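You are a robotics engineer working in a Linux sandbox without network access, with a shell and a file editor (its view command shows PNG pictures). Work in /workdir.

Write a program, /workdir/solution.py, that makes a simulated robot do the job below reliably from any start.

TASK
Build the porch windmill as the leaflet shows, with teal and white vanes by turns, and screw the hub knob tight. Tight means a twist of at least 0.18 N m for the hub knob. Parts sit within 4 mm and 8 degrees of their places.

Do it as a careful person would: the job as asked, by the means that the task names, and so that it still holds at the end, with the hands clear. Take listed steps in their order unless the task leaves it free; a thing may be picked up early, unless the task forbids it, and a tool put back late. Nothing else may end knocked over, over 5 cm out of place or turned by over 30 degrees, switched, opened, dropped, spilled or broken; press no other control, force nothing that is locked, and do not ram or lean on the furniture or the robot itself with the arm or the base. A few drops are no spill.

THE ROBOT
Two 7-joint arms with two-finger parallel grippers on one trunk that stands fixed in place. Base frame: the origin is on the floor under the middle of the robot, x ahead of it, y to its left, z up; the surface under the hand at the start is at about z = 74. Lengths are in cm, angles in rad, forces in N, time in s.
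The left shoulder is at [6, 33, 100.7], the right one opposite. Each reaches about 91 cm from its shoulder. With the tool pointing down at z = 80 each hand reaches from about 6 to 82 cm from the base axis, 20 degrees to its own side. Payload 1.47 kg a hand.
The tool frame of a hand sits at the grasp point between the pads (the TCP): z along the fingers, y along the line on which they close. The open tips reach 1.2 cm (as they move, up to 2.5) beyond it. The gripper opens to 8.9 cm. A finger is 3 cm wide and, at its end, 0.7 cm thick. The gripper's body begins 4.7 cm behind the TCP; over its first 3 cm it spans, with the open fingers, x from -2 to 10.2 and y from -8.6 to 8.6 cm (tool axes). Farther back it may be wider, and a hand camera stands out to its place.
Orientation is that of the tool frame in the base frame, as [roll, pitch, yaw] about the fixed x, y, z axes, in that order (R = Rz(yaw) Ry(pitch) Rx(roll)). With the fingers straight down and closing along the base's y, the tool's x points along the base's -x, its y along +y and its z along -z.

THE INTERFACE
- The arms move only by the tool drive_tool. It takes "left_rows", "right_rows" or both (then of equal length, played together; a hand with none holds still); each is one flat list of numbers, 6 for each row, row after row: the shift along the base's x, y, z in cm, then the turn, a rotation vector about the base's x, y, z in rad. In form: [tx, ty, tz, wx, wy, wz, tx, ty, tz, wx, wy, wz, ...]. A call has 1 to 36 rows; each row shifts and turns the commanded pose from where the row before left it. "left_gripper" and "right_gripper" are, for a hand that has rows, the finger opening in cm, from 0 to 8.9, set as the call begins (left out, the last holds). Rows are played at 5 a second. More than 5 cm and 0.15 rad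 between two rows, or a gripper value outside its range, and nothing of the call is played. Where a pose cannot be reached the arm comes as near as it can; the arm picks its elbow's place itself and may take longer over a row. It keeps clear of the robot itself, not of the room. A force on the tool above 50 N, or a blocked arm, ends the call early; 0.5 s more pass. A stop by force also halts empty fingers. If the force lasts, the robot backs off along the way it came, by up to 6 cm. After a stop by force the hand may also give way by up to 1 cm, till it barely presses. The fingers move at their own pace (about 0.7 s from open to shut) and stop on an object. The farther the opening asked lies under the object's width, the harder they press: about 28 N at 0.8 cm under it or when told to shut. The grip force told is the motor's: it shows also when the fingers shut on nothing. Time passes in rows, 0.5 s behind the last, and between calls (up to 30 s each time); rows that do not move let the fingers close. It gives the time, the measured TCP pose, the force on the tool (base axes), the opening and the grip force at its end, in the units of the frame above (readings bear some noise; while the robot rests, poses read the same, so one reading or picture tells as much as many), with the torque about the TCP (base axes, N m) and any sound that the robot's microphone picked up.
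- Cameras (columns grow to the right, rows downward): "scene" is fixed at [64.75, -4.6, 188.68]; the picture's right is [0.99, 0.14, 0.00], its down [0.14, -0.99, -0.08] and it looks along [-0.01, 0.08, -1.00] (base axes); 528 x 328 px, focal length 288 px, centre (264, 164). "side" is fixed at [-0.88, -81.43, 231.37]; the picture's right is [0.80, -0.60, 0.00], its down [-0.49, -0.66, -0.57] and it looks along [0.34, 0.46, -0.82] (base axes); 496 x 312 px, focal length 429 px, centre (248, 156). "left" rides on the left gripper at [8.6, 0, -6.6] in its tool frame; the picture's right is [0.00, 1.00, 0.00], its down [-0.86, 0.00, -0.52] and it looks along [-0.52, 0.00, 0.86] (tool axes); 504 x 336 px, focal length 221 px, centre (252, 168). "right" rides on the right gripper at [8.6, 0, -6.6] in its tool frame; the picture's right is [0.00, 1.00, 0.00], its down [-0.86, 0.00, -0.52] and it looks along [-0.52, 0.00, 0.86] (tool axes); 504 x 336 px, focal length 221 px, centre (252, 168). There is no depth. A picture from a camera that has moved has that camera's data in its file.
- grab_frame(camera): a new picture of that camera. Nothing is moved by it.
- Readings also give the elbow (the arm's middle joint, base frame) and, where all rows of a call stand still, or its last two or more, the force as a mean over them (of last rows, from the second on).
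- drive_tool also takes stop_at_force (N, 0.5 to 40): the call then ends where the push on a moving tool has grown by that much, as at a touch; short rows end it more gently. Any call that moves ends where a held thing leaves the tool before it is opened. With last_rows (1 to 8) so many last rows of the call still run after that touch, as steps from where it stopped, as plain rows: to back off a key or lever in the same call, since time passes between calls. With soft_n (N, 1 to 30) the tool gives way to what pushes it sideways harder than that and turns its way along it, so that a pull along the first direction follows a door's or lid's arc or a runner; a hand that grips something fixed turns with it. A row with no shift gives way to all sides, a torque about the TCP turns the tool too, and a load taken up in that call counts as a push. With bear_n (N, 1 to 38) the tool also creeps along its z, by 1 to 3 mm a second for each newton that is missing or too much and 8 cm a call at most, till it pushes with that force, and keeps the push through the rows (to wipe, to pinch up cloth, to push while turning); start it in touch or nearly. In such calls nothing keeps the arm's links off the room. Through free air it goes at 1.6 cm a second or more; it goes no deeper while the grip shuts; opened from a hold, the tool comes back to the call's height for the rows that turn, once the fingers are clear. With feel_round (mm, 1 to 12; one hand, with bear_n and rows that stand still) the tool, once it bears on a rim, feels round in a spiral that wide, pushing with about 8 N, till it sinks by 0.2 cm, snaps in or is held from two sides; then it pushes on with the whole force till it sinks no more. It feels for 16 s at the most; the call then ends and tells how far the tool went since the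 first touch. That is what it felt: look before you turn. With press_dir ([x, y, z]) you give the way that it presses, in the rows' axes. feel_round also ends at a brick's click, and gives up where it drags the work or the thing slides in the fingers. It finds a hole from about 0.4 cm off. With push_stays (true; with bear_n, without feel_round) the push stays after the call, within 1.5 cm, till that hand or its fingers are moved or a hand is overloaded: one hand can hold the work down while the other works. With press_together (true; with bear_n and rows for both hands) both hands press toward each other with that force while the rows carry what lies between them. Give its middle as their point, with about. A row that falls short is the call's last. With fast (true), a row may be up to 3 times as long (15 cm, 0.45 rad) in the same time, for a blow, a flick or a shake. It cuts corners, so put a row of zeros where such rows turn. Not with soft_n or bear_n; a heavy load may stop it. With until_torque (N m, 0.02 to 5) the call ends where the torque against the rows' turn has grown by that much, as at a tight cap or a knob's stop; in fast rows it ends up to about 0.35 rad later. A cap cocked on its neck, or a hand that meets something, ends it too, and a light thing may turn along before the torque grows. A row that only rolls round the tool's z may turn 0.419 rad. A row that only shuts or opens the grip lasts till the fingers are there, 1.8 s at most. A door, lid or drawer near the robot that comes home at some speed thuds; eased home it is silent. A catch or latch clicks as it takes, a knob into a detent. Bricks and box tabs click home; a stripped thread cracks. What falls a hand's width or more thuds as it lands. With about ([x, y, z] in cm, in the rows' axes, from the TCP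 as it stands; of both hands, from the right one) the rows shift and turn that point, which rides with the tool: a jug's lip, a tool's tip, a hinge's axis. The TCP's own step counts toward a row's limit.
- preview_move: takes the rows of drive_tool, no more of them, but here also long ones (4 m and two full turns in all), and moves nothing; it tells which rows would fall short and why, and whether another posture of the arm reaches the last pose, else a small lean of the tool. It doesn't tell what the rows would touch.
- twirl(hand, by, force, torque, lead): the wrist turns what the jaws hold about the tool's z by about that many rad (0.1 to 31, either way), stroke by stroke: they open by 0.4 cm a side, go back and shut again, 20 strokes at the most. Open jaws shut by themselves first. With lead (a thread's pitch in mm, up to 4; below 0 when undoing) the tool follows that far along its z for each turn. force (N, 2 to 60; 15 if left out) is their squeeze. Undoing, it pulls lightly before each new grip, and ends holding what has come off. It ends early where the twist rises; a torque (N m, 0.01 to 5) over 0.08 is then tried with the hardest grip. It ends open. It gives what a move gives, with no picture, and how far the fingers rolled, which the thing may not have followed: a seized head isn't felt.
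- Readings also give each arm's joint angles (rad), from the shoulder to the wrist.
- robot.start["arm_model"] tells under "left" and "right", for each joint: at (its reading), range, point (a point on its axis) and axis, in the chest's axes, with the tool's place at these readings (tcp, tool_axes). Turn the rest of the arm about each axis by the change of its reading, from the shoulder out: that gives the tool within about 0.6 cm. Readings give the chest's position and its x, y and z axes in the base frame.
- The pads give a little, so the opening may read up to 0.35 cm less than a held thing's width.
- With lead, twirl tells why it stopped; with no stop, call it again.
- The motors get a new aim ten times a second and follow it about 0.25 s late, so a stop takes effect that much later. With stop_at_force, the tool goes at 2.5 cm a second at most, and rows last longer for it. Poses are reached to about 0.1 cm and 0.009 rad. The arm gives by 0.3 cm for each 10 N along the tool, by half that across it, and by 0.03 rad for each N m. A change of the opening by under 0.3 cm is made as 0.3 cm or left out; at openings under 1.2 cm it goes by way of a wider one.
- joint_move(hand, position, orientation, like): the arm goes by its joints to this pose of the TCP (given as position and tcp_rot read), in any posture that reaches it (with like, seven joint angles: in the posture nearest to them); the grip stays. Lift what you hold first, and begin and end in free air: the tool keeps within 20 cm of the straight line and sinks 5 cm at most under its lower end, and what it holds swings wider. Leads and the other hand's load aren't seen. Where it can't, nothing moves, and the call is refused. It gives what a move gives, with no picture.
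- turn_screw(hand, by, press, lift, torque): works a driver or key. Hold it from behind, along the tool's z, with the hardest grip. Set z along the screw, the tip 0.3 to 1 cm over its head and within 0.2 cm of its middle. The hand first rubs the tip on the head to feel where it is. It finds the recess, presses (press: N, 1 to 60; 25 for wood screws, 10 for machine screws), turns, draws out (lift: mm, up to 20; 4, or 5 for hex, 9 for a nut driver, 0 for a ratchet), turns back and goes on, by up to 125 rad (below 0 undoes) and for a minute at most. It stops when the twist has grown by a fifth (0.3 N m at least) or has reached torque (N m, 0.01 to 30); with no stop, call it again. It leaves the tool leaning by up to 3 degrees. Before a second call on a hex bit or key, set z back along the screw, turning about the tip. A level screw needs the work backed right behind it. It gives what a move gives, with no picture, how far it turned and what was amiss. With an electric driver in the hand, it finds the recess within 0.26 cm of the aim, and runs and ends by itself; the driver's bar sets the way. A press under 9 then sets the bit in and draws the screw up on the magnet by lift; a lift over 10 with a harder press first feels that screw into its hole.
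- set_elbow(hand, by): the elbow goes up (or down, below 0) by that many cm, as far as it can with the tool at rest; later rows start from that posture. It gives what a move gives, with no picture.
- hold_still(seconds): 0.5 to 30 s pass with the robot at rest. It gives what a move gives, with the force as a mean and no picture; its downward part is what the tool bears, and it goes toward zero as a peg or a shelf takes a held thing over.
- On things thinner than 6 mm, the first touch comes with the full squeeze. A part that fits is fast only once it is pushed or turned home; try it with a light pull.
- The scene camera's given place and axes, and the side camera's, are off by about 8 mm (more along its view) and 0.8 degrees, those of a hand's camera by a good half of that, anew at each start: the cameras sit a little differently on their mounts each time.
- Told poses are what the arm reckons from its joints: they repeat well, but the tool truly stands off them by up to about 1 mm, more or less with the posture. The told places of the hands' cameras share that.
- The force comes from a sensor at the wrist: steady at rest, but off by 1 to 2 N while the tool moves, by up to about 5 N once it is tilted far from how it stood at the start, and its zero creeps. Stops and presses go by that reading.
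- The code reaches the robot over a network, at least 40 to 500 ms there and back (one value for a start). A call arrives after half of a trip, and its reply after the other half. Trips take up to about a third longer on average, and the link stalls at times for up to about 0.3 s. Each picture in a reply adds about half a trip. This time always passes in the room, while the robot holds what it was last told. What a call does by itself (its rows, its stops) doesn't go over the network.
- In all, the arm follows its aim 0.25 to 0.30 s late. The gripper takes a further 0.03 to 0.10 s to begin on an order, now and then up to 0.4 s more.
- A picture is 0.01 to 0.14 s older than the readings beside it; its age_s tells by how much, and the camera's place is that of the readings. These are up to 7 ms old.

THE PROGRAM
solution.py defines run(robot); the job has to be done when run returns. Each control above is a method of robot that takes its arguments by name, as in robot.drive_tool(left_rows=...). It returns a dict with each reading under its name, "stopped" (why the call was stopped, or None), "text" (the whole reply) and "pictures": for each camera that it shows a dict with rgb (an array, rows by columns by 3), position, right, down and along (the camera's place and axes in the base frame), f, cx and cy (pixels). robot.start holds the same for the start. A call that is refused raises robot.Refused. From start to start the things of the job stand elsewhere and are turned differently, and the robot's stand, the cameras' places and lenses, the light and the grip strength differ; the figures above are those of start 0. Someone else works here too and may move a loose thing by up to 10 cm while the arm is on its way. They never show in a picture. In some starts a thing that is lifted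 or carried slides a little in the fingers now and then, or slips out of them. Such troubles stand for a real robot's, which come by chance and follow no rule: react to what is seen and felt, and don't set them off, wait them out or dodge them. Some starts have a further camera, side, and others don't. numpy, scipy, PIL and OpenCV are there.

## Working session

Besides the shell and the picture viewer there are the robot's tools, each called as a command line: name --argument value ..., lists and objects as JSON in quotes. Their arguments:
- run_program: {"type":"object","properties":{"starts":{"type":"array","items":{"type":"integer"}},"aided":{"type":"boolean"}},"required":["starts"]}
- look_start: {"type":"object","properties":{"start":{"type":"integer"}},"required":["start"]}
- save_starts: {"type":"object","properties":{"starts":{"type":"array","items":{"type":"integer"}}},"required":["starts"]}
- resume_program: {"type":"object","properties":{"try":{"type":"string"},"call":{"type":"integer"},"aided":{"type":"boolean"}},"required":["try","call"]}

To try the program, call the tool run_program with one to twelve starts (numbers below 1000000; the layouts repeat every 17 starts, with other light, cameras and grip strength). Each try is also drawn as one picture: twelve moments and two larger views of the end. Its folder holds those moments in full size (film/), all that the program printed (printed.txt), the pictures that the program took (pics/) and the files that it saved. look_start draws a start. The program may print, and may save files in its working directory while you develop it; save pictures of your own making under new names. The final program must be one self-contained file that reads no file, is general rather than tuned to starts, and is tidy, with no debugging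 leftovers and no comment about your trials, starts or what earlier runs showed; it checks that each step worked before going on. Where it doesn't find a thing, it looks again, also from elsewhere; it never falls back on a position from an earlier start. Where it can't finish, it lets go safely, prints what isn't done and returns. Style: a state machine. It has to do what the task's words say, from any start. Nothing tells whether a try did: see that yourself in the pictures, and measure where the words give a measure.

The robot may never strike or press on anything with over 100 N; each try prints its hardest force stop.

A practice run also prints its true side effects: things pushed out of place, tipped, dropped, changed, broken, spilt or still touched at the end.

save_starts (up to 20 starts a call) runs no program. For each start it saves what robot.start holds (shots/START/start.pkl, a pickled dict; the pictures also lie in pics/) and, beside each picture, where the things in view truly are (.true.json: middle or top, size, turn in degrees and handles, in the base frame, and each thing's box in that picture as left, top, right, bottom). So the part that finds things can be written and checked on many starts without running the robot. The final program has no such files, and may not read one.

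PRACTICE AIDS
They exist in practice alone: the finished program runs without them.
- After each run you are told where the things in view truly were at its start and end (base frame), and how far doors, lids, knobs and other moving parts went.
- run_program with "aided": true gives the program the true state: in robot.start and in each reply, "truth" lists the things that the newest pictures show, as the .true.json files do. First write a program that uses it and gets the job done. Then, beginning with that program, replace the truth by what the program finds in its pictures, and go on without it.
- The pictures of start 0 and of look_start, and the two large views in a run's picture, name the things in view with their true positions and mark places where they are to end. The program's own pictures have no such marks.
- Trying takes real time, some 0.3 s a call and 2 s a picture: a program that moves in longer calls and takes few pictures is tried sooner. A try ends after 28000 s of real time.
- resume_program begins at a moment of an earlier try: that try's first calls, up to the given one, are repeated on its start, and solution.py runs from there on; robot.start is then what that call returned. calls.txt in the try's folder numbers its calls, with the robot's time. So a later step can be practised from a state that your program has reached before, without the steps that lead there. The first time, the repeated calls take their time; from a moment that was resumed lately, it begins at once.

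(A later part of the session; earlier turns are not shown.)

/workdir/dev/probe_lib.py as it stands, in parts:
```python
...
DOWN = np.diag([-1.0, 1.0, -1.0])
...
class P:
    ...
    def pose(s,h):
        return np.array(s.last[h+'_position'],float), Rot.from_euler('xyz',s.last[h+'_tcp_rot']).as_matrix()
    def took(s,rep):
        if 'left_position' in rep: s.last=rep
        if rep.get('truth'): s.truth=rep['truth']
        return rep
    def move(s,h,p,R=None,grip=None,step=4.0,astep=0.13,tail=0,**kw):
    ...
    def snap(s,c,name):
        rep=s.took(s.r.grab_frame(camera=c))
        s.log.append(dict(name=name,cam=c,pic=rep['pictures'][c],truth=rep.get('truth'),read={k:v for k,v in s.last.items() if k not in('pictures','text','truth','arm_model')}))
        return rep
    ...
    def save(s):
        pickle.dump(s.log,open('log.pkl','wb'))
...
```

```bash
cd /workdir; cat > dev/vw.py <<'E'
import pickle,sys,numpy as np,cv2
def load(run): return pickle.load(open(f'/workdir/runs/{run}/log.pkl','rb'))
def sheet(ims,names,cols,out,scale=1.0):
    h=max(i.shape[0] for i in ims); w=max(i.shape[1] for i in ims); h=int(h*scale); w=int(w*scale)
    rows=(len(ims)+cols-1)//cols
    W=np.zeros((rows*h,cols*w,3),np.uint8)
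    for k,(im,n) in enumerate(zip(ims,names)):
        im=cv2.resize(np.ascontiguousarray(im),None,fx=scale,fy=scale,interpolation=cv2.INTER_CUBIC) if scale!=1 else np.ascontiguousarray(im).copy()
        cv2.putText(im,str(n),(3,12),cv2.FONT_HERSHEY_SIMPLEX,0.45,(255,255,0),1,cv2.LINE_AA)
        im=im[:h,:w]
        W[k//cols*h:k//cols*h+im.shape[0],k%cols*w:k%cols*w+im.shape[1]]=im
    cv2.imwrite(out,W[...,::-1])
E
python3 - <<'E'
import sys; sys.path.insert(0,'/workdir/dev')
from vw import *
L=load('002_start0')
l=[e for e in L if e['name'].startswith('leaf_') and e['name']!='leaf_all']
sheet([e['pic']['rgb'][::-1,::-1] for e in l],[e['name'] for e in l],3,'/workdir/tmp/a.png')
E
```

```text
(no output)
```

View /workdir/tmp/a.png

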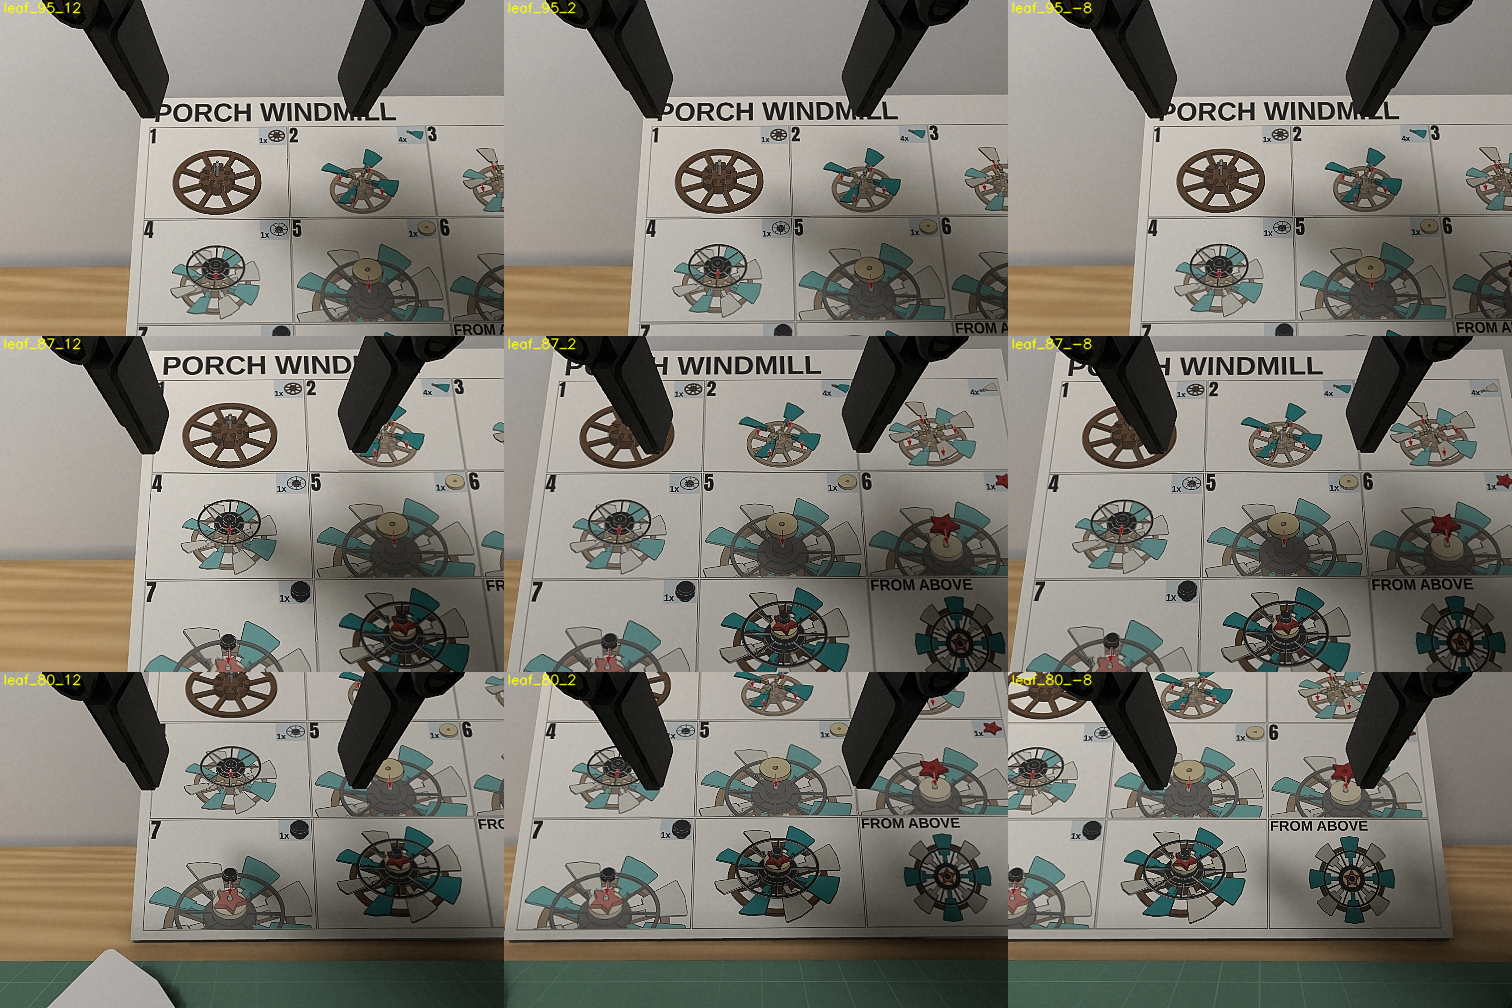

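```bash
cd /workdir; python3 - <<'E'
import sys; sys.path.insert(0,'/workdir/dev')
from vw import *
L={e['name']:e for e in load('002_start0')}
a=L['leaf_80_-8']['pic']['rgb'][::-1,::-1]; b=L['leaf_87_2']['pic']['rgb'][::-1,::-1]
ims=[a[140:265,260:430],a[140:265,100:270],b[35:160,190:360],b[130:255,30:200]]
ims=[np.clip(i*1.5,0,255).astype(np.uint8) for i in ims]
sheet(ims,['']*4,2,'/workdir/tmp/a.png',4)
l=[L[n] for n in ('back_b','back_top2','back_low','vane_a','vane_top','vane_low')]
sheet([e['pic']['rgb'] for e in l],[e['name'] for e in l],2,'/workdir/tmp/b.png',1.6)
E
```

```text
(no output)
```

View /workdir/tmp/a.png

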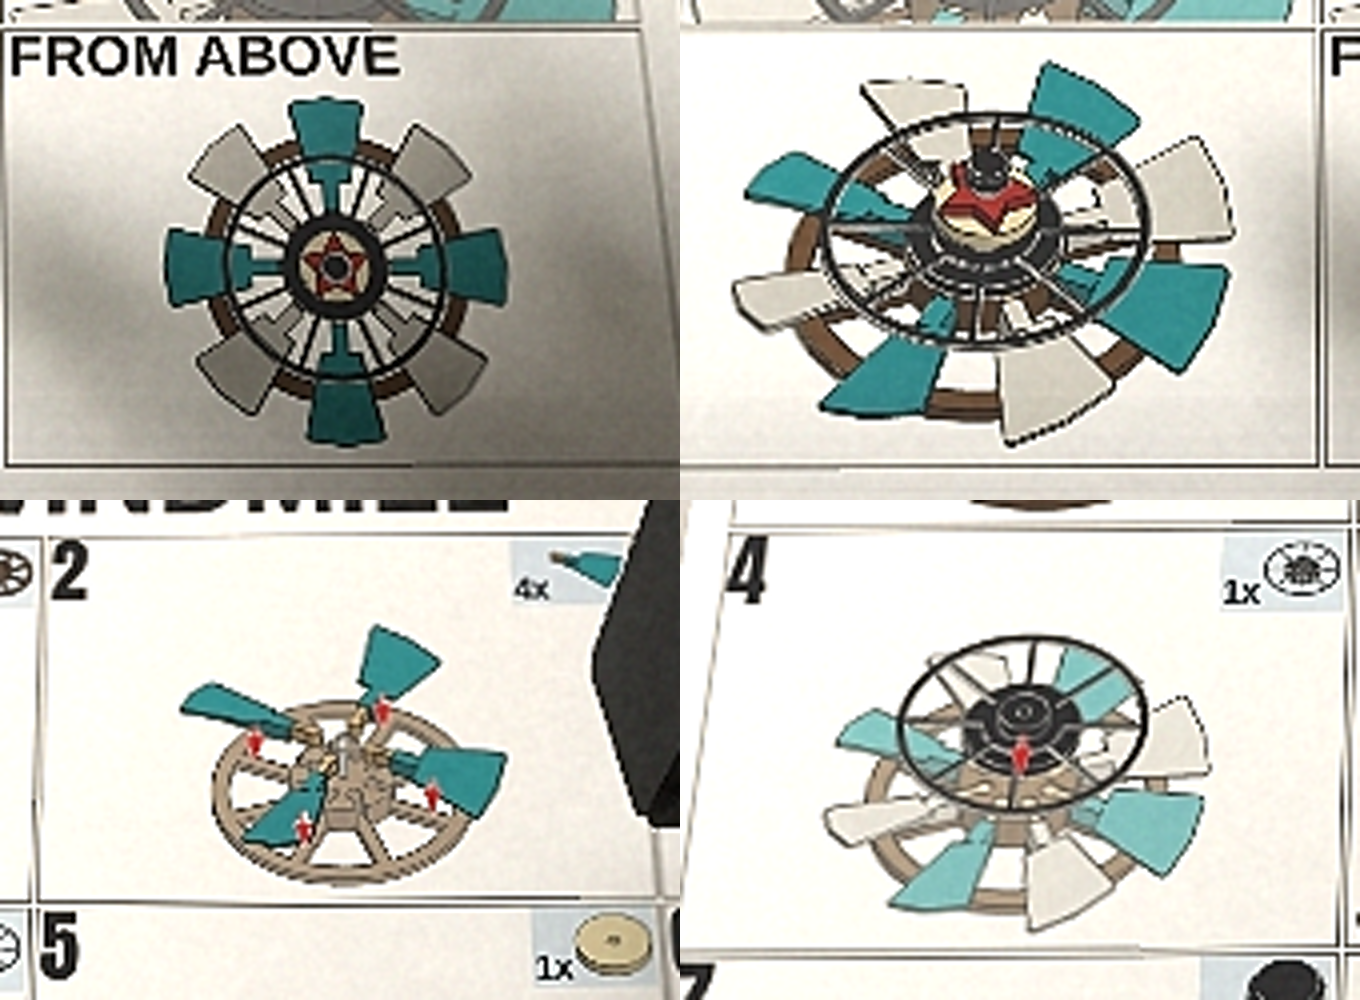

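View /workdir/tmp/b.png

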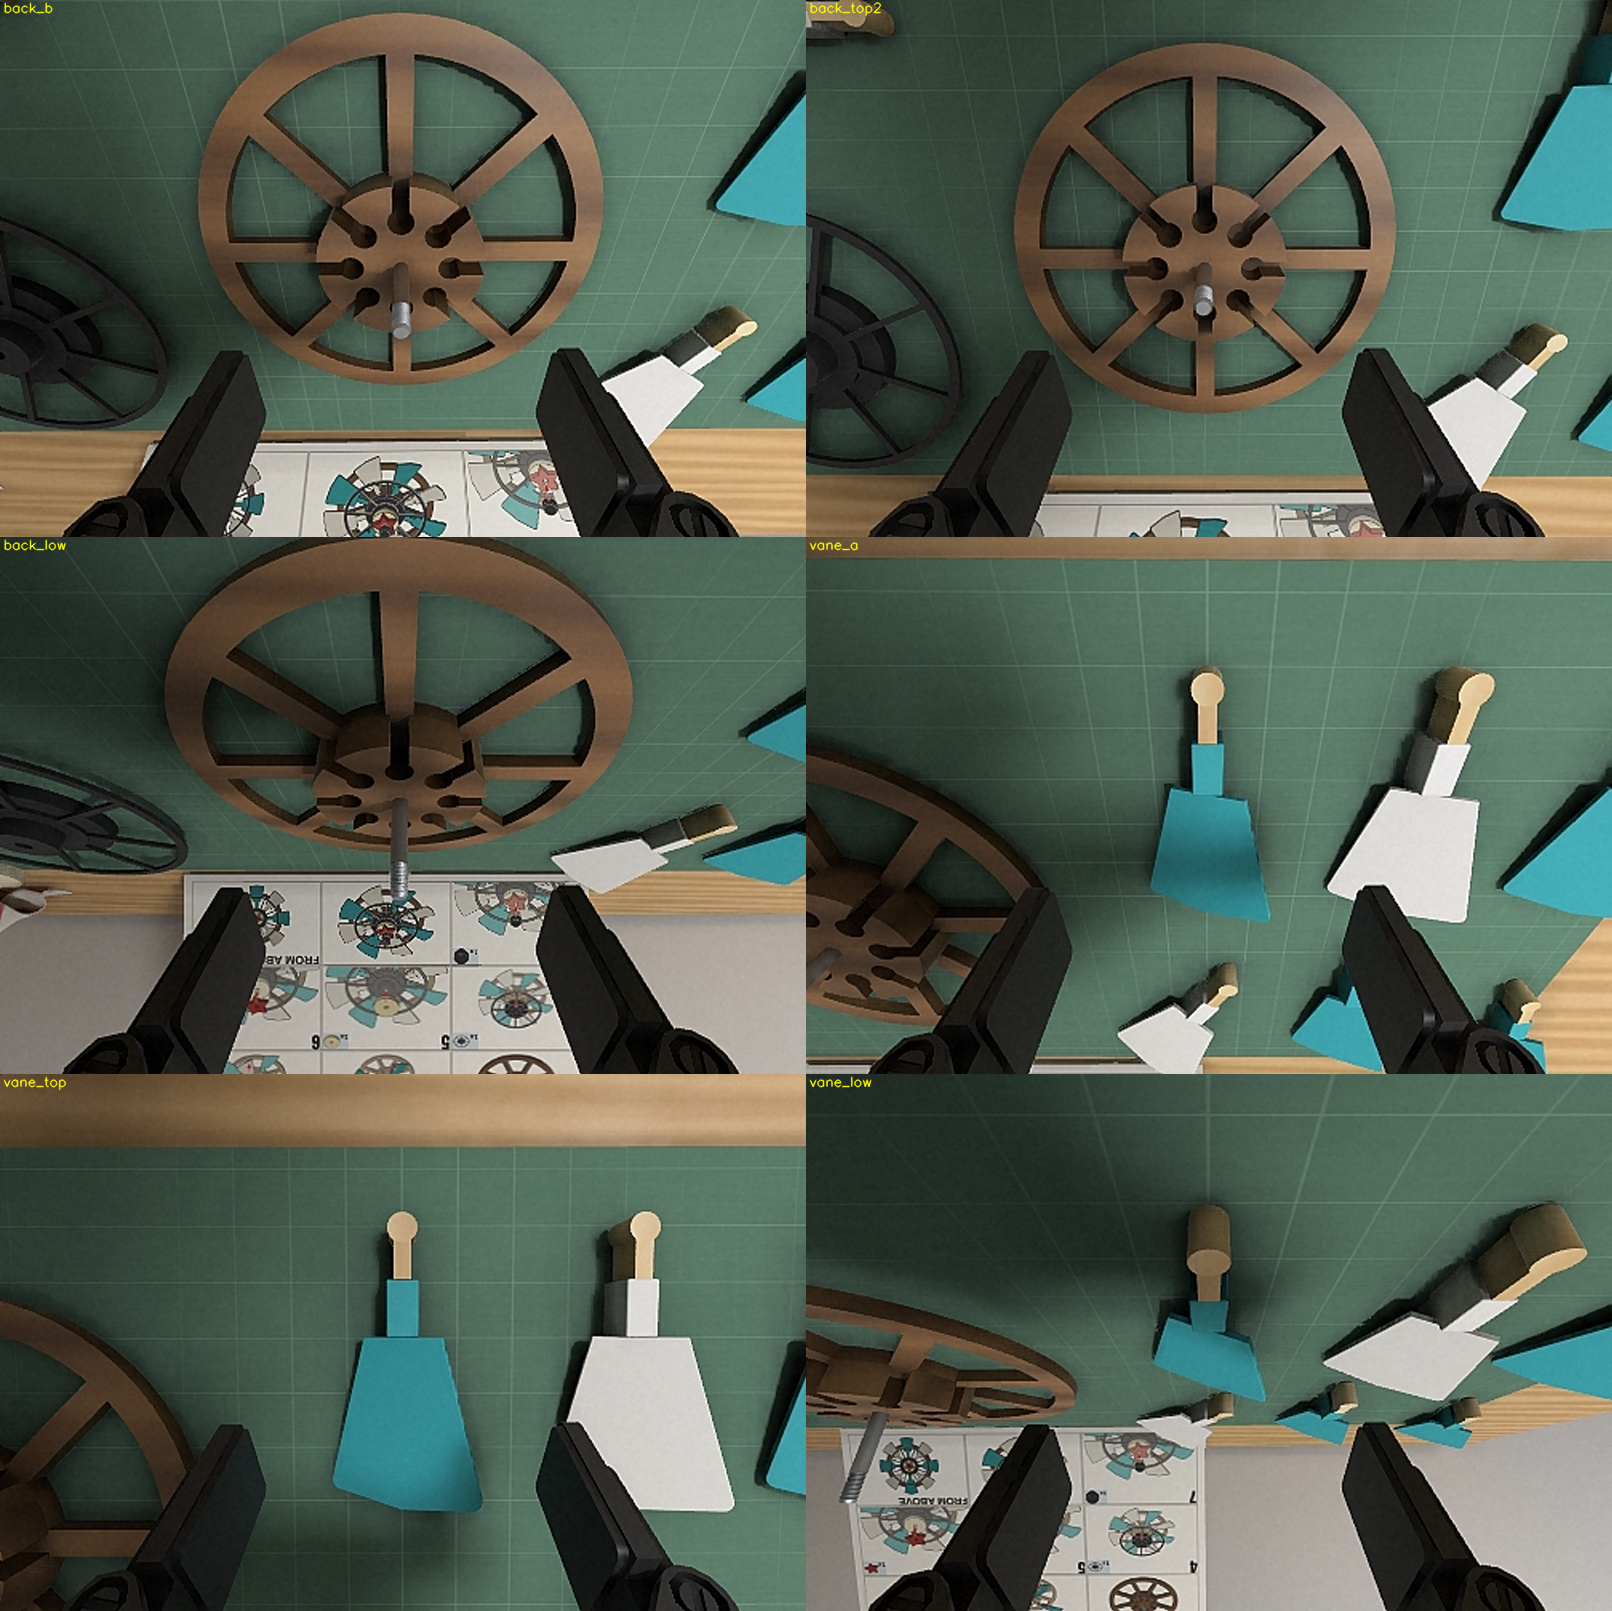

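```bash
cd /workdir; python3 - <<'E'
import sys; sys.path.insert(0,'/workdir/dev')
from vw import *
L={e['name']:e for e in load('002_start0')}
l=[L[n] for n in ('hoop_a','hoop_low','disc_low','star_low','knob_top','knob_low')]
sheet([(255*(e['pic']['rgb']/255.)**0.7).astype(np.uint8) for e in l],[e['name'] for e in l],2,'/workdir/tmp/b.png',1.6)
E
```

```text
(no output)
```

View /workdir/tmp/b.png

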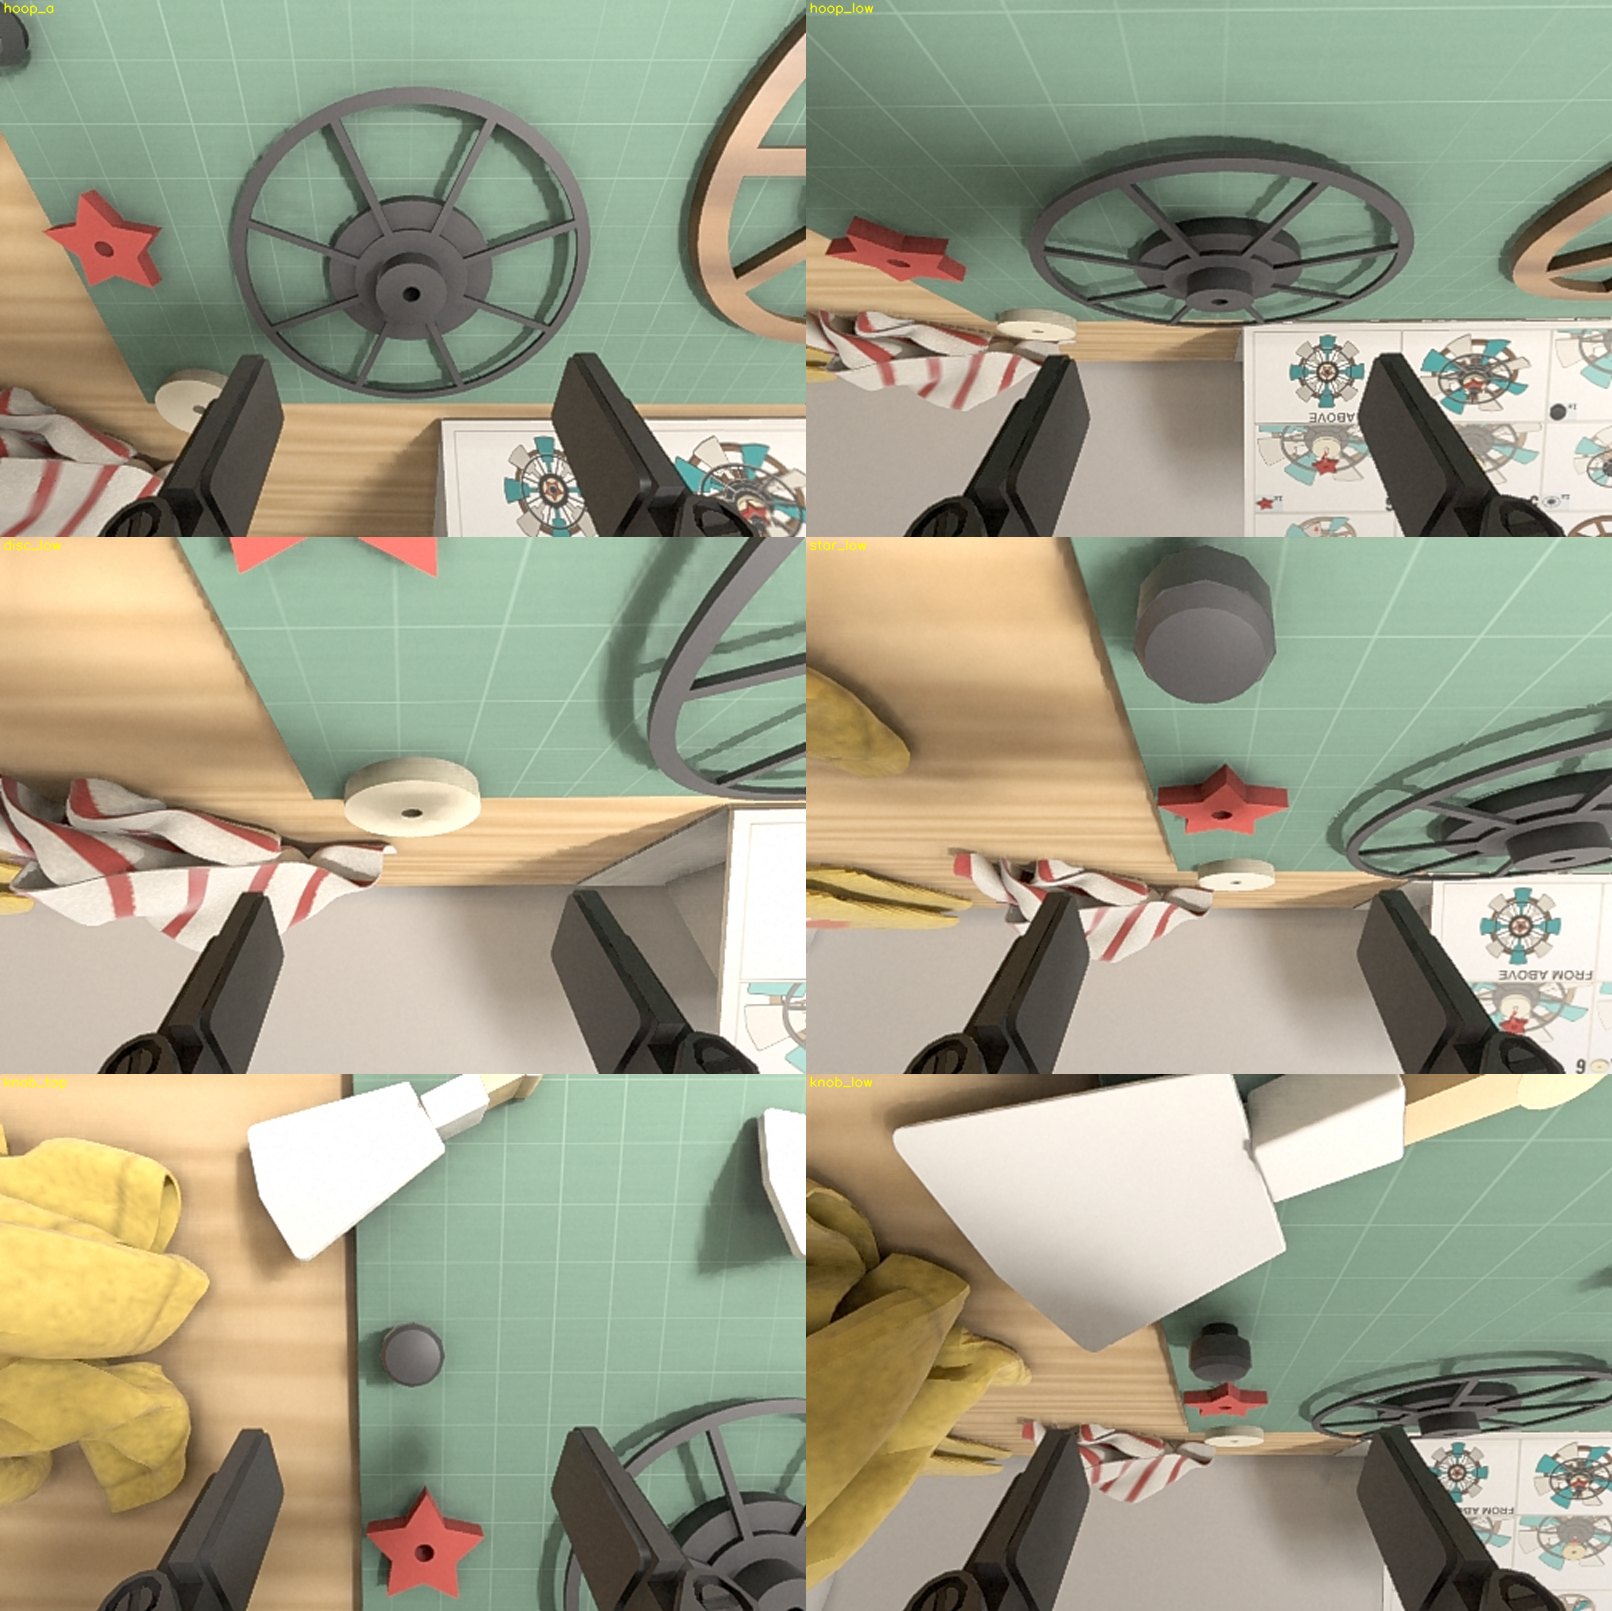

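```bash
cd /workdir
python3 - <<'E'
import sys; sys.path.insert(0,'/workdir/dev')
from vw import *
from scipy.spatial.transform import Rotation as Rot
np.set_printoptions(precision=4,suppress=True,linewidth=200)
L=load('002_start0')
def rel(r,p,h):
    R=Rot.from_euler('xyz',r[h+'_tcp_rot']).as_matrix(); t=np.array(r[h+'_position'])
    return R.T@(p['position']-t), R.T@p['along'], R.T@p['right']
for e in L[::3]:
    if e['cam']=='scene': continue
    print(e['name'],*rel(e['read'],e['pic'],e['cam']))
for i in range(0,17,3):
    d=pickle.load(open(f'/workdir/shots/{i}/start.pkl','rb'))
    for h in('left','right'): print(i,h,*rel(d,d['pictures'][h],h))
E
grep -n "dict_keys" runs/002_start0/printed.txt | cut -c200-900
```

```text
leaf_all [ 8.5601 -0.045  -6.6687] [-0.5195 -0.0018  0.8544] [-0.0015  1.      0.0012]
leaf_95_2 [ 8.6515  0.0196 -6.6637] [-0.5188  0.001   0.8549] [-0.0006  1.     -0.0017]
leaf_87_2 [ 8.6965 -0.0004 -6.6374] [-0.5177  0.0009  0.8556] [-0.0005  1.     -0.0012]
leaf_80_2 [ 8.7518  0.0996 -6.6143] [-0.5183  0.0017  0.8551] [-0.0008  1.     -0.0024]
back_b [ 8.6968  0.0427 -6.6013] [-0.5188 -0.      0.855 ] [0.0002 1.     0.0001]
back_low [ 8.6848  0.0324 -6.6573] [-0.5171  0.0019  0.856 ] [ 0.0007  1.     -0.0018]
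vane_low [ 8.7144 -0.0031 -6.6029] [-0.5174  0.0004  0.8557] [-0.0022  1.     -0.0019]
hoop_a [ 8.783   0.0313 -6.4925] [-0.518   0.0012  0.8555] [-0.0001  1.     -0.0015]
disc_a [ 8.6733  0.0837 -6.7   ] [-0.518   0.0007  0.8554] [ 0.0001  1.     -0.0006]
star_a [ 8.6337 -0.0723 -6.7145] [-0.5145  0.0009  0.8575] [-0.0008  1.     -0.0015]
knob_a [ 8.6834  0.005  -6.6327] [-0.5178  0.0015  0.8555] [ 0.0004  1.     -0.0015]
0 left [ 8.68    0.0478 -6.61  ] [-0.518   0.0007  0.8554] [ 0.0002  1.     -0.0007]
0 right [ 8.7299  0.0412 -6.68  ] [-0.5182  0.0017  0.8552] [ 0.0001  1.     -0.002 ]
3 left [ 8.62   -0.0138 -6.6   ] [-0.517  -0.0024  0.856 ] [-0.0004  1.      0.0026]
3 right [ 8.63   -0.0298 -6.68  ] [-0.517  -0.0027  0.856 ] [0.0005 1.     0.0034]
6 left [ 8.6302  0.0116 -6.6159] [-0.5171  0.0018  0.8559] [-0.      1.     -0.0021]
6 right [ 8.6033 -0.0155 -6.6528] [-0.517   0.0023  0.856 ] [ 0.0005  1.     -0.0024]
9 left [ 8.6068  0.0164 -6.6072] [-0.5161 -0.002   0.8565] [-0.0009  1.      0.0017]
9 right [ 8.62    0.0377 -6.64  ] [-0.5164 -0.0017  0.8563] [-0.001   1.      0.0014]
12 left [ 8.9     0.0115 -6.45  ] [-0.5162 -0.0001  0.8564] [-0.0002  1.      0.    ]
12 right [ 8.6201 -0.0236 -6.65  ] [-0.5159 -0.001   0.8567] [0.     1.     0.0011]
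15 left [ 8.67   -0.0035 -6.6   ] [-0.5171 -0.0008  0.8558] [0.0003 1.     0.0011]
15 right [ 8.66   -0.0189 -6.65  ] [-0.5168 -0.0004  0.8561] [-0.001   1.     -0.0002]
ion', 'right_tcp_rot', 'right_ft_force', 'right_wrist_torque', 'right_opening', 'right_gripper_force', 'right_joint angles', 'right_elbow', "right joints allow a turn about the tool's z of", 'chest position', 'chest axes', 'truth', 'pictures']) dict_keys([])
```

```bash
cd /workdir; cat > dev/p2.py <<'E'
def run(robot):
    import time
    np.set_printoptions(precision=4,suppress=True,linewidth=200)
    s=P(robot); h='left'
    def show(tag):
        p,R=s.pose(h); rep=s.snap(h,tag); c=rep['pictures'][h]
        print(tag,'tcp',p,s.last[h+'_tcp_rot'],'cam',c['position'],c['along'],c['right'],'rel',R.T@(c['position']-p),'age',c['age_s'],'t',s.last['time_s'],rep.get('time_s'),s.last[h+'_joint angles'])
    s.move(h,[60,2,88],DOWN)
    show('a')
    for i in range(3):
        s.took(robot.hold_still(seconds=0.5)); show('hold')
    for i in range(6):
        s.took(robot.drive_tool(left_rows=[0.05,0,0,0,0,0])); show('x+.05')
    for i in range(4):
        s.took(robot.drive_tool(left_rows=[0,0.05,0,0,0,0])); show('y+.05')
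    for i in range(3):
        s.took(robot.drive_tool(left_rows=[0,0,0,0,0,0])); show('zero')
    for i in range(3):
        s.took(robot.drive_tool(left_rows=[0,0,1,0,0,0])); show('z+1')
    for i in range(3):
        s.took(robot.drive_tool(left_rows=[0,0,-1,0,0,0]+[0]*12)); show('z-1 tail')
    for g in (7,6,5,4,3,2,1.2,0):
        s.took(robot.drive_tool(left_rows=[0]*6,left_gripper=g)); show('g%s_%s'%(g,s.last['left_opening']))
    print(robot.preview_move(left_rows=[20,0,0,0,0,0,0,0,0,0,0,3])['text'])
    print(robot.preview_move(left_rows=[0,0,0,0,0,3]))
    rep=s.took(robot.joint_move(hand=h,position=[55,10,90],orientation=[3.1416,0,0])); print(rep['text'])
    show('jm')
    s.save()
E
cat dev/probe_lib.py dev/p2.py > solution.py
```

```text
(no output)
```

run_program --starts '[0]'

```text
start 0: the program ran to its end; ended at 47 s after 66 calls; force stops 0; side effects: none; picture: runs/003_start0/film.png
truly, at the start (base frame, cm): windmill back middle [63.5, 2.1, 78.7], turned -90.0 degrees; windmill vane middle [55.6, 22.1, 76.3], turned 0.0 degrees; windmill vane middle [73.3, 20.5, 76.3], turned -31.0 degrees; windmill vane middle [55.7, 31.8, 76.3], turned 0.0 degrees; windmill vane middle [71.7, 31.7, 76.3], turned 0.0 degrees; windmill vane middle [55.7, 41.5, 76.3], turned 0.0 degrees; windmill vane middle [75.9, 44.4, 76.3], turned 12.0 degrees; windmill vane middle [51.3, -19.3, 76.3], turned -90.0 degrees; windmill vane middle [49.2, -39.8, 76.3], turned -65.0 degrees; spoked hoop middle [69.5, -23.0, 76.1], turned -90.0 degrees; hub disc middle [80.0, -37.5, 75.4], turned 176.0 degrees; barn star middle [67.3, -38.9, 75.3], turned 88.0 degrees; hub knob middle [58.1, -39.4, 76.0], turned 28.0 degrees; project board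 middle [63.5, 2.1, 74.4], turned -90.0 degrees
truly, at the end (base frame, cm): windmill back middle [63.5, 2.1, 78.7], turned -90.0 degrees; windmill vane middle [55.6, 22.1, 76.3], turned 0.0 degrees; windmill vane middle [73.3, 20.5, 76.3], turned -31.0 degrees; windmill vane middle [55.7, 31.8, 76.3], turned 0.0 degrees; windmill vane middle [71.7, 31.7, 76.3], turned 0.0 degrees; windmill vane middle [55.7, 41.5, 76.3], turned 0.0 degrees; windmill vane middle [75.9, 44.4, 76.3], turned 12.0 degrees; windmill vane middle [51.3, -19.3, 76.3], turned -90.0 degrees; windmill vane middle [49.2, -39.8, 76.3], turned -65.0 degrees; spoked hoop middle [69.5, -23.0, 76.1], turned -90.0 degrees; hub disc middle [80.0, -37.5, 75.4], turned 176.0 degrees; barn star middle [67.3, -38.9, 75.3], turned 88.0 degrees; hub knob middle [58.1, -39.4, 76.0], turned 28.0 degrees; project board middle [63.5, 2.1, 74.4], turned -90.0 degrees; porch windmill leaflet middle [92.8, 0.5, 87.3], turned -90.0 degrees
  2.2  94.66] [ 0.5183  0.0018 -0.8552] [-0.001   1.      0.0016] rel [ 8.69    0.0178 -6.6   ] age 0.023 t 33.9 None [1.037, 0.737, -0.738, 1.431, 0.513, 1.173, -2.911]
g4_4.0 tcp [60.34  2.19 88.06] [-3.142, 0.0, -3.141] cam [51.65  2.2  94.66] [ 0.5183  0.0018 -0.8552] [-0.0009  1.      0.0016] rel [ 8.69    0.0178 -6.6   ] age 0.024 t 35.3 None [1.037, 0.737, -0.738, 1.431, 0.513, 1.173, -2.911]
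g3_3.0 tcp [60.34  2.19 88.06] [-3.142, 0.0, -3.141] cam [51.65  2.2  94.66] [ 0.5183  0.0018 -0.8552] [-0.0009  1.      0.0016] rel [ 8.69    0.0178 -6.6   ] age 0.048 t 36.6 None [1.037, 0.737, -0.738, 1.431, 0.513, 1.173, -2.911]
g2_2.0 tcp [60.34  2.19 88.06] [-3.142, 0.0, -3.141] cam [51.65  2.2  94.66] [ 0.5183  0.0019 -0.8552] [-0.001   1.      0.0017] rel [ 8.69    0.0178 -6.6   ] age 0.029 t 38.2 None [1.037, 0.737, -0.738, 1.431, 0.513, 1.173, -2.913]
g1.2_1.2 tcp [60.34  2.19 88.06] [-3.142, 0.0, -3.141] cam [51.65  2.2  94.66] [ 0.5183  0.0019 -0.8552] [-0.001   1.      0.0016] rel [ 8.69    0.0178 -6.6   ] age 0.033 t 39.5 None [1.037, 0.737, -0.738, 1.431, 0.513, 1.173, -2.913]
g0_0.0 tcp [60.34  2.19 88.06] [-3.142, 0.0, -3.141] cam [51.65  2.2  94.66] [ 0.5183  0.0019 -0.8552] [-0.0009  1.      0.0017] rel [ 8.69    0.0178 -6.6   ] age 0.037 t 41.3 None [1.037, 0.737, -0.738, 1.431, 0.513, 1.173, -2.911]
left hand would fall short: row 1, 2 (row 1: the arm is stretched; short by 10.0 cm and 0.0 rad; no clear posture reaches the last pose from here)
{'stopped': None, 'text': 'every row is in reach', 'every row is in reach': '', 'pictures': {}}
time_s: 46.4
left_position: [55.02, 10.03, 89.98]
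left_tcp_rot: [3.14, 0.003, 0.002]
left_ft_force: [0.0, 0.1, -0.2]
left_wrist_torque: [0.0, 0.0, 0.0]
left_opening: 0.0
left_gripper_force: 22.6
left_joint angles: [0.937, 0.351, -0.56, 1.848, 0.22, 1.005, 0.288]
left_elbow: [16.7, 23.21, 126.7]
right_position: [43.58, -15.61, 103.51]
right_tcp_rot: [3.142, 0.0, -3.14]
right_ft_force: [0.1, 0.0, -0.6]
right_wrist_torque: [0.0, 0.01, 0.01]
right_opening: 8.88
right_gripper_force: 0.1
right_joint angles: [1.45, -0.368, -0.873, 2.068, -0.288, 1.326, -2.459]
right_elbow: [9.1, -40.81, 129.3]
chest position: [-0.01, 0.01, 100.7]
chest axes: [[1.0, 0.0, 0.0], [0.0, 1.0, 0.0], [0.0, 0.0, 1.0]]
jm tcp [55.02 10.03 89.98] [3.14, 0.003, 0.002] cam [63.66 10.05 96.57] [-0.5187 -0.0007 -0.855 ] [ 0.0007 -1.      0.0003] rel [ 8.6202  0.0078 -6.6159] age 0.029 t 46.4 None [0.937, 0.351, -0.56, 1.848, 0.22, 1.005, 0.288]
```

```bash
cd /workdir; sed -e 's/\[-3.14[0-9]*, /[pi, /' runs/003_start0/printed.txt | head -26 | cut -c1-215
```

```text
left t=2.4 to [60  2 88] err [ 0.06 -0.05  0.  ] [0.002 0.002 0.002] F [0.1, -0.3, 0.1] open 8.88 q [1.044, 0.731, -0.735, 1.438, 0.506, 1.169, -2.902]
a tcp [60.06  1.95 88.  ] [3.14, -0.002, -3.14] cam [51.3   1.96 94.58] [ 0.5171  0.0025 -0.856 ] [-0.0004  1.      0.0026] rel [ 8.7731  0.0344 -6.5624] age 0.029 t 2.4 None [1.044, 0.731, -0.735, 1.438, 0.506, 1.1
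hold tcp [59.97  1.93 88.  ] [pi, 0.0, -3.141] cam [51.29  1.99 94.63] [ 0.5181  0.0015 -0.8554] [-0.0006  1.      0.0013] rel [ 8.68    0.0678 -6.63  ] age 0.023 t 3.9 None [1.045, 0.728, -0.735, 1.445, 0.506, 1.16
hold tcp [59.98  1.92 88.  ] [pi, 0.0, -3.141] cam [51.29  1.99 94.63] [ 0.5181  0.0015 -0.8554] [-0.0006  1.      0.0014] rel [ 8.69    0.0779 -6.63  ] age 0.041 t 5.3 None [1.045, 0.728, -0.735, 1.445, 0.506, 1.16
hold tcp [59.98  1.93 88.  ] [pi, 0.0, -3.141] cam [51.29  1.99 94.63] [ 0.5181  0.0015 -0.8554] [-0.0006  1.      0.0014] rel [ 8.69    0.0679 -6.63  ] age 0.028 t 6.8 None [1.045, 0.728, -0.735, 1.445, 0.506, 1.16
x+.05 tcp [60.04  1.96 88.  ] [pi, 0.0, -3.141] cam [51.41  1.99 94.61] [ 0.5181  0.0015 -0.8554] [-0.0006  1.      0.0014] rel [ 8.63    0.0378 -6.61  ] age 0.03 t 7.9 None [1.042, 0.73, -0.733, 1.44, 0.506, 1.166,
x+.05 tcp [60.04  1.96 88.01] [pi, 0.0, -3.141] cam [51.41  2.   94.61] [ 0.5182  0.0015 -0.8553] [-0.0006  1.      0.0014] rel [ 8.63    0.0478 -6.6   ] age 0.041 t 9.1 None [1.042, 0.73, -0.733, 1.44, 0.506, 1.166
x+.05 tcp [60.16  1.95 88.01] [pi, 0.0, -3.141] cam [51.48  2.   94.6 ] [ 0.5179  0.0014 -0.8554] [-0.0004  1.      0.0015] rel [ 8.68    0.0578 -6.59  ] age 0.032 t 10.3 None [1.038, 0.733, -0.731, 1.435, 0.508, 1.
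x+.05 tcp [60.16  1.95 88.01] [pi, 0.0, -3.141] cam [51.48  2.01 94.6 ] [ 0.5179  0.0015 -0.8554] [-0.0004  1.      0.0016] rel [ 8.68    0.0678 -6.59  ] age 0.037 t 11.4 None [1.038, 0.733, -0.731, 1.435, 0.508, 1.
x+.05 tcp [60.27  2.   87.99] [pi, 0.0, -3.141] cam [51.59  2.01 94.61] [ 0.5181  0.0012 -0.8553] [-0.0006  1.      0.0011] rel [ 8.68    0.0178 -6.62  ] age 0.029 t 12.6 None [1.035, 0.735, -0.731, 1.429, 0.508, 1.
x+.05 tcp [60.26  2.01 87.99] [pi, 0.0, -3.141] cam [51.59  2.01 94.61] [ 0.5181  0.0013 -0.8553] [-0.0007  1.      0.0012] rel [ 8.67    0.0078 -6.62  ] age 0.053 t 13.8 None [1.035, 0.735, -0.731, 1.429, 0.508, 1.
y+.05 tcp [60.26  2.01 87.99] [pi, 0.0, -3.141] cam [51.59  2.01 94.61] [ 0.5181  0.0013 -0.8553] [-0.0007  1.      0.0012] rel [ 8.67    0.0078 -6.62  ] age 0.021 t 14.9 None [1.035, 0.735, -0.731, 1.429, 0.508, 1.
y+.05 tcp [60.32  2.12 88.  ] [pi, 0.0, -3.141] cam [51.67  2.14 94.6 ] [ 0.5178  0.0016 -0.8555] [-0.0008  1.      0.0014] rel [ 8.65    0.0278 -6.6   ] age 0.036 t 16.1 None [1.033, 0.735, -0.73, 1.429, 0.508, 1.1
y+.05 tcp [60.32  2.1  87.99] [pi, 0.0, -3.141] cam [51.66  2.14 94.6 ] [ 0.5178  0.0016 -0.8555] [-0.0008  1.      0.0014] rel [ 8.66    0.0478 -6.61  ] age 0.051 t 17.2 None [1.033, 0.735, -0.73, 1.429, 0.508, 1.1
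y+.05 tcp [60.34  2.21 87.98] [pi, 0.0, -3.141] cam [51.65  2.24 94.62] [ 0.518   0.0015 -0.8554] [-0.0007  1.      0.0013] rel [ 8.69    0.0379 -6.64  ] age 0.032 t 18.4 None [1.033, 0.733, -0.731, 1.433, 0.506, 1.
zero tcp [60.34  2.2  88.  ] [pi, 0.0, -3.141] cam [51.65  2.24 94.62] [ 0.518   0.0014 -0.8554] [-0.0006  1.      0.0013] rel [ 8.69    0.0478 -6.62  ] age 0.047 t 19.5 None [1.033, 0.733, -0.731, 1.433, 0.506, 1.1
zero tcp [60.34  2.2  88.  ] [pi, 0.0, -3.141] cam [51.65  2.24 94.62] [ 0.518   0.0014 -0.8554] [-0.0006  1.      0.0013] rel [ 8.69    0.0478 -6.62  ] age 0.028 t 20.7 None [1.033, 0.733, -0.731, 1.433, 0.506, 1.1
zero tcp [60.34  2.2  88.  ] [pi, 0.0, -3.141] cam [51.65  2.24 94.62] [ 0.518   0.0013 -0.8554] [-0.0006  1.      0.0013] rel [ 8.69    0.0478 -6.62  ] age 0.033 t 21.8 None [1.033, 0.733, -0.731, 1.433, 0.506, 1.1
z+1 tcp [60.32  2.23 89.04] [pi, 0.0, -3.141] cam [51.63  2.27 95.66] [ 0.5184  0.0013 -0.8552] [-0.0008  1.      0.0011] rel [ 8.69    0.0478 -6.62  ] age 0.034 t 23.0 None [1.031, 0.719, -0.733, 1.422, 0.496, 1.18
z+1 tcp [60.25  2.22 90.04] [pi, 0.0, -3.141] cam [51.6   2.23 96.65] [ 0.5181  0.0017 -0.8553] [-0.0005  1.      0.0015] rel [ 8.65    0.0178 -6.61  ] age 0.039 t 24.1 None [1.03, 0.709, -0.733, 1.408, 0.485, 1.21,
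z+1 tcp [60.32  2.23 90.98] [pi, 0.0, -3.141] cam [51.67  2.24 97.64] [ 0.5181  0.0015 -0.8553] [-0.0006  1.      0.0015] rel [ 8.65    0.0178 -6.66  ] age 0.021 t 25.3 None [1.045, 0.712, -0.766, 1.389, 0.499, 1.23
z-1 tail tcp [60.27  2.19 90.06] [pi, 0.0, -3.141] cam [51.58  2.23 96.64] [ 0.5181  0.0016 -0.8553] [-0.0004  1.      0.0017] rel [ 8.69    0.0478 -6.58  ] age 0.035 t 26.8 None [1.045, 0.717, -0.757, 1.407, 0.503,
z-1 tail tcp [60.26  2.18 88.99] [pi, 0.0, -3.141] cam [51.59  2.21 95.61] [ 0.5183  0.0014 -0.8553] [-0.0007  1.      0.0012] rel [ 8.67    0.0378 -6.62  ] age 0.049 t 28.4 None [1.042, 0.726, -0.749, 1.421, 0.508,
z-1 tail tcp [60.34  2.19 88.06] [pi, 0.0, -3.141] cam [51.65  2.2  94.66] [ 0.5183  0.0018 -0.8552] [-0.0009  1.      0.0016] rel [ 8.69    0.0178 -6.6   ] age 0.043 t 29.9 None [1.037, 0.737, -0.738, 1.431, 0.513,
g7_6.99 tcp [60.34  2.19 88.06] [pi, 0.0, -3.141] cam [51.65  2.2  94.66] [ 0.5183  0.0019 -0.8552] [-0.001   1.      0.0017] rel [ 8.69    0.0178 -6.6   ] age 0.027 t 31.2 None [1.037, 0.737, -0.738, 1.431, 0.513, 
g6_6.01 tcp [60.34  2.19 88.06] [pi, 0.0, -3.141] cam [51.65  2.2  94.66] [ 0.5183  0.0019 -0.8552] [-0.0009  1.      0.0016] rel [ 8.69    0.0178 -6.6   ] age 0.042 t 32.6 None [1.037, 0.737, -0.738, 1.431, 0.513, 
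```

```bash
cd /workdir; cat > dev/kin0.py <<'E'
import numpy as np, pickle
from scipy.spatial.transform import Rotation as Rot
np.set_printoptions(precision=3,suppress=True,linewidth=200)
d=pickle.load(open('/workdir/shots/0/start.pkl','rb'))
def fk(m,q):
    T=np.eye(4); pts=[]
    for p,a,q0,qq in zip(m['point'],m['axis'],m['at'],q):
        p=np.array(p);a=np.array(a)/np.linalg.norm(a)
        pts.append((T[:3,:3]@p+T[:3,3]+[0,0,100.7],T[:3,:3]@a))
        R=Rot.from_rotvec(a*(qq-q0)).as_matrix(); J=np.eye(4);J[:3,:3]=R;J[:3,3]=p-R@p; T=T@J
    return T[:3,:3]@m['tcp']+T[:3,3]+[0,0,100.7], T[:3,:3]@np.array(m['tool_axes']).T, pts
if __name__=='__main__':
    for h in('left','right'):
        m=d['arm_model'][h]
        p,R,pts=fk(m,np.zeros(7)); print(h,p,R.T)
        for a in pts: print(a)
    import sys; sys.path.insert(0,'/workdir/dev')
    from vw import load
    for e in load('002_start0')[::4]:
        h=e['cam']
        if h=='scene': continue
        p,R,_=fk(d['arm_model'][h],e['read'][h+'_joint angles'])
        print(p-e['read'][h+'_position'],Rot.from_matrix(R@Rot.from_euler('xyz',e['read'][h+'_tcp_rot']).as_matrix().T).as_rotvec())
    for i in range(17):
        s=pickle.load(open(f'/workdir/shots/{i}/start.pkl','rb'))
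        print(i,np.array(s['left_joint angles']),np.array(s['right_joint angles']))
E
python3 dev/kin0.py
```

```text
left [ -4.1    32.977 188.936] [[-1.  0.  0.]
 [-0. -1. -0.]
 [ 0. -0.  1.]]
(array([  6. ,  33. , 100.7]), array([ 0.,  0., -1.]))
(array([  6. ,  33. , 100.7]), array([-0.,  1.,  0.]))
(array([  6.003,  32.995, 130.002]), array([-0., -0., -1.]))
(array([ 11.251,  33.002, 130.   ]), array([-0.,  1.,  0.]))
(array([  3.498,  33.   , 164.254]), array([-0.,  0., -1.]))
(array([  3.498,  33.   , 164.254]), array([0., 1., 0.]))
(array([ -4.1  ,  32.989, 173.956]), array([-0.,  0., -1.]))
right [ -4.103 -32.997 188.937] [[-1.  0. -0.]
 [-0. -1.  0.]
 [-0.  0.  1.]]
(array([  6. , -33. , 100.7]), array([0., 0., 1.]))
(array([  6. , -33. , 100.7]), array([0., 1., 0.]))
(array([  5.995, -32.997, 129.998]), array([-0., -0.,  1.]))
(array([ 11.244, -32.996, 130.003]), array([ 0.,  1., -0.]))
(array([  3.496, -33.   , 164.258]), array([-0.,  0.,  1.]))
(array([  3.496, -33.   , 164.258]), array([-0.,  1., -0.]))
(array([ -4.103, -32.997, 173.957]), array([-0.,  0.,  1.]))
[-0.033 -0.134 -0.009] [-0.001  0.    -0.004]
[-0.015 -0.093 -0.011] [ 0.001 -0.    -0.001]
[-0.015  0.091 -0.022] [ 0.001 -0.     0.003]
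[-0.01  -0.043  0.009] [-0.002 -0.001 -0.001]
[ 0.044 -0.012  0.065] [-0.002 -0.001  0.002]
[ 0.014  0.012 -0.018] [0.    0.    0.002]
[-0.011 -0.029 -0.022] [-0.001  0.001 -0.   ]
[ 0.005 -0.004 -0.057] [-0.001  0.     0.001]
[-0.043  0.041 -0.051] [0.    0.002 0.   ]
0 [ 1.215 -0.44  -0.82   2.072 -0.323  1.389 -2.637] [ 1.45  -0.368 -0.873  2.068 -0.288  1.326 -2.459]
1 [-0.374  0.239  0.637  1.719 -0.15   1.234 -2.84 ] [ 1.442 -0.478 -0.829  2.007 -0.349  1.477 -2.433]
2 [ 1.288 -0.422 -1.019  2.04  -0.367  1.347 -2.745] [ 1.45  -0.471 -0.838  2.009 -0.346  1.468 -2.435]
3 [ 0.672 -0.332 -0.262  2.103 -0.087  1.361 -2.7  ] [ 1.845 -0.597 -1.484  1.777 -0.599  1.449 -2.677]
4 [ 0.719 -0.145 -0.208  1.927 -0.031  1.358 -2.623] [ 1.33  -0.705 -0.723  2.073 -0.443  1.627 -2.428]
5 [ 1.127 -0.417 -0.735  2.005 -0.278  1.459 -2.676] [ 1.421 -0.49  -0.855  2.145 -0.372  1.349 -2.431]
6 [ 1.445 -0.841 -0.754  2.098 -0.545  1.703 -2.335] [ 0.456 -0.059  0.091  1.883  0.005  1.319 -2.597]
7 [ 1.07  -0.438 -0.398  2.08  -0.166  1.471 -2.419] [ 1.36  -0.628 -0.792  2.161 -0.435  1.463 -2.419]
8 [-1.018 -0.436  0.857  2.18   0.34   1.276  2.829] [ 0.625 -0.173  0.068  1.913  0.012  1.401 -2.452]
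9 [ 1.464 -0.634 -0.85   2.126 -0.464  1.477 -2.374] [ 0.773 -0.243 -0.101  1.957 -0.024  1.428 -2.464]
10 [ 0.927 -0.557 -0.738  2.255 -0.375  1.335 -2.78 ] [ 0.45  -0.051  0.096  1.972  0.005  1.22  -2.597]
11 [ 0.641 -0.414 -0.271  2.124 -0.108  1.417 -2.733] [ 1.045 -0.417 -0.377  2.075 -0.15   1.459 -2.426]
12 [ 0.649 -0.421 -0.291  2.238 -0.122  1.311 -2.728] [ 1.11  -0.204 -0.597  2.114 -0.122  1.199 -2.576]
13 [-0.599  0.131 -0.051  1.749  0.007  1.262  2.491] [ 1.307 -0.187 -1.035  2.044 -0.175  1.201 -2.798]
14 [ 1.34  -0.414 -0.939  2.128 -0.346  1.285 -2.595] [ 1.464 -0.468 -0.873  2.08  -0.361  1.388 -2.423]
15 [ 1.047 -0.565 -0.4    2.133 -0.209  1.539 -2.428] [ 0.061  0.218  0.447  1.689 -0.098  1.257 -2.613]
16 [ 0.658 -0.34  -0.251  2.016 -0.084  1.456 -2.712] [ 1.019 -0.461 -0.365  2.093 -0.159  1.484 -2.44 ]
```

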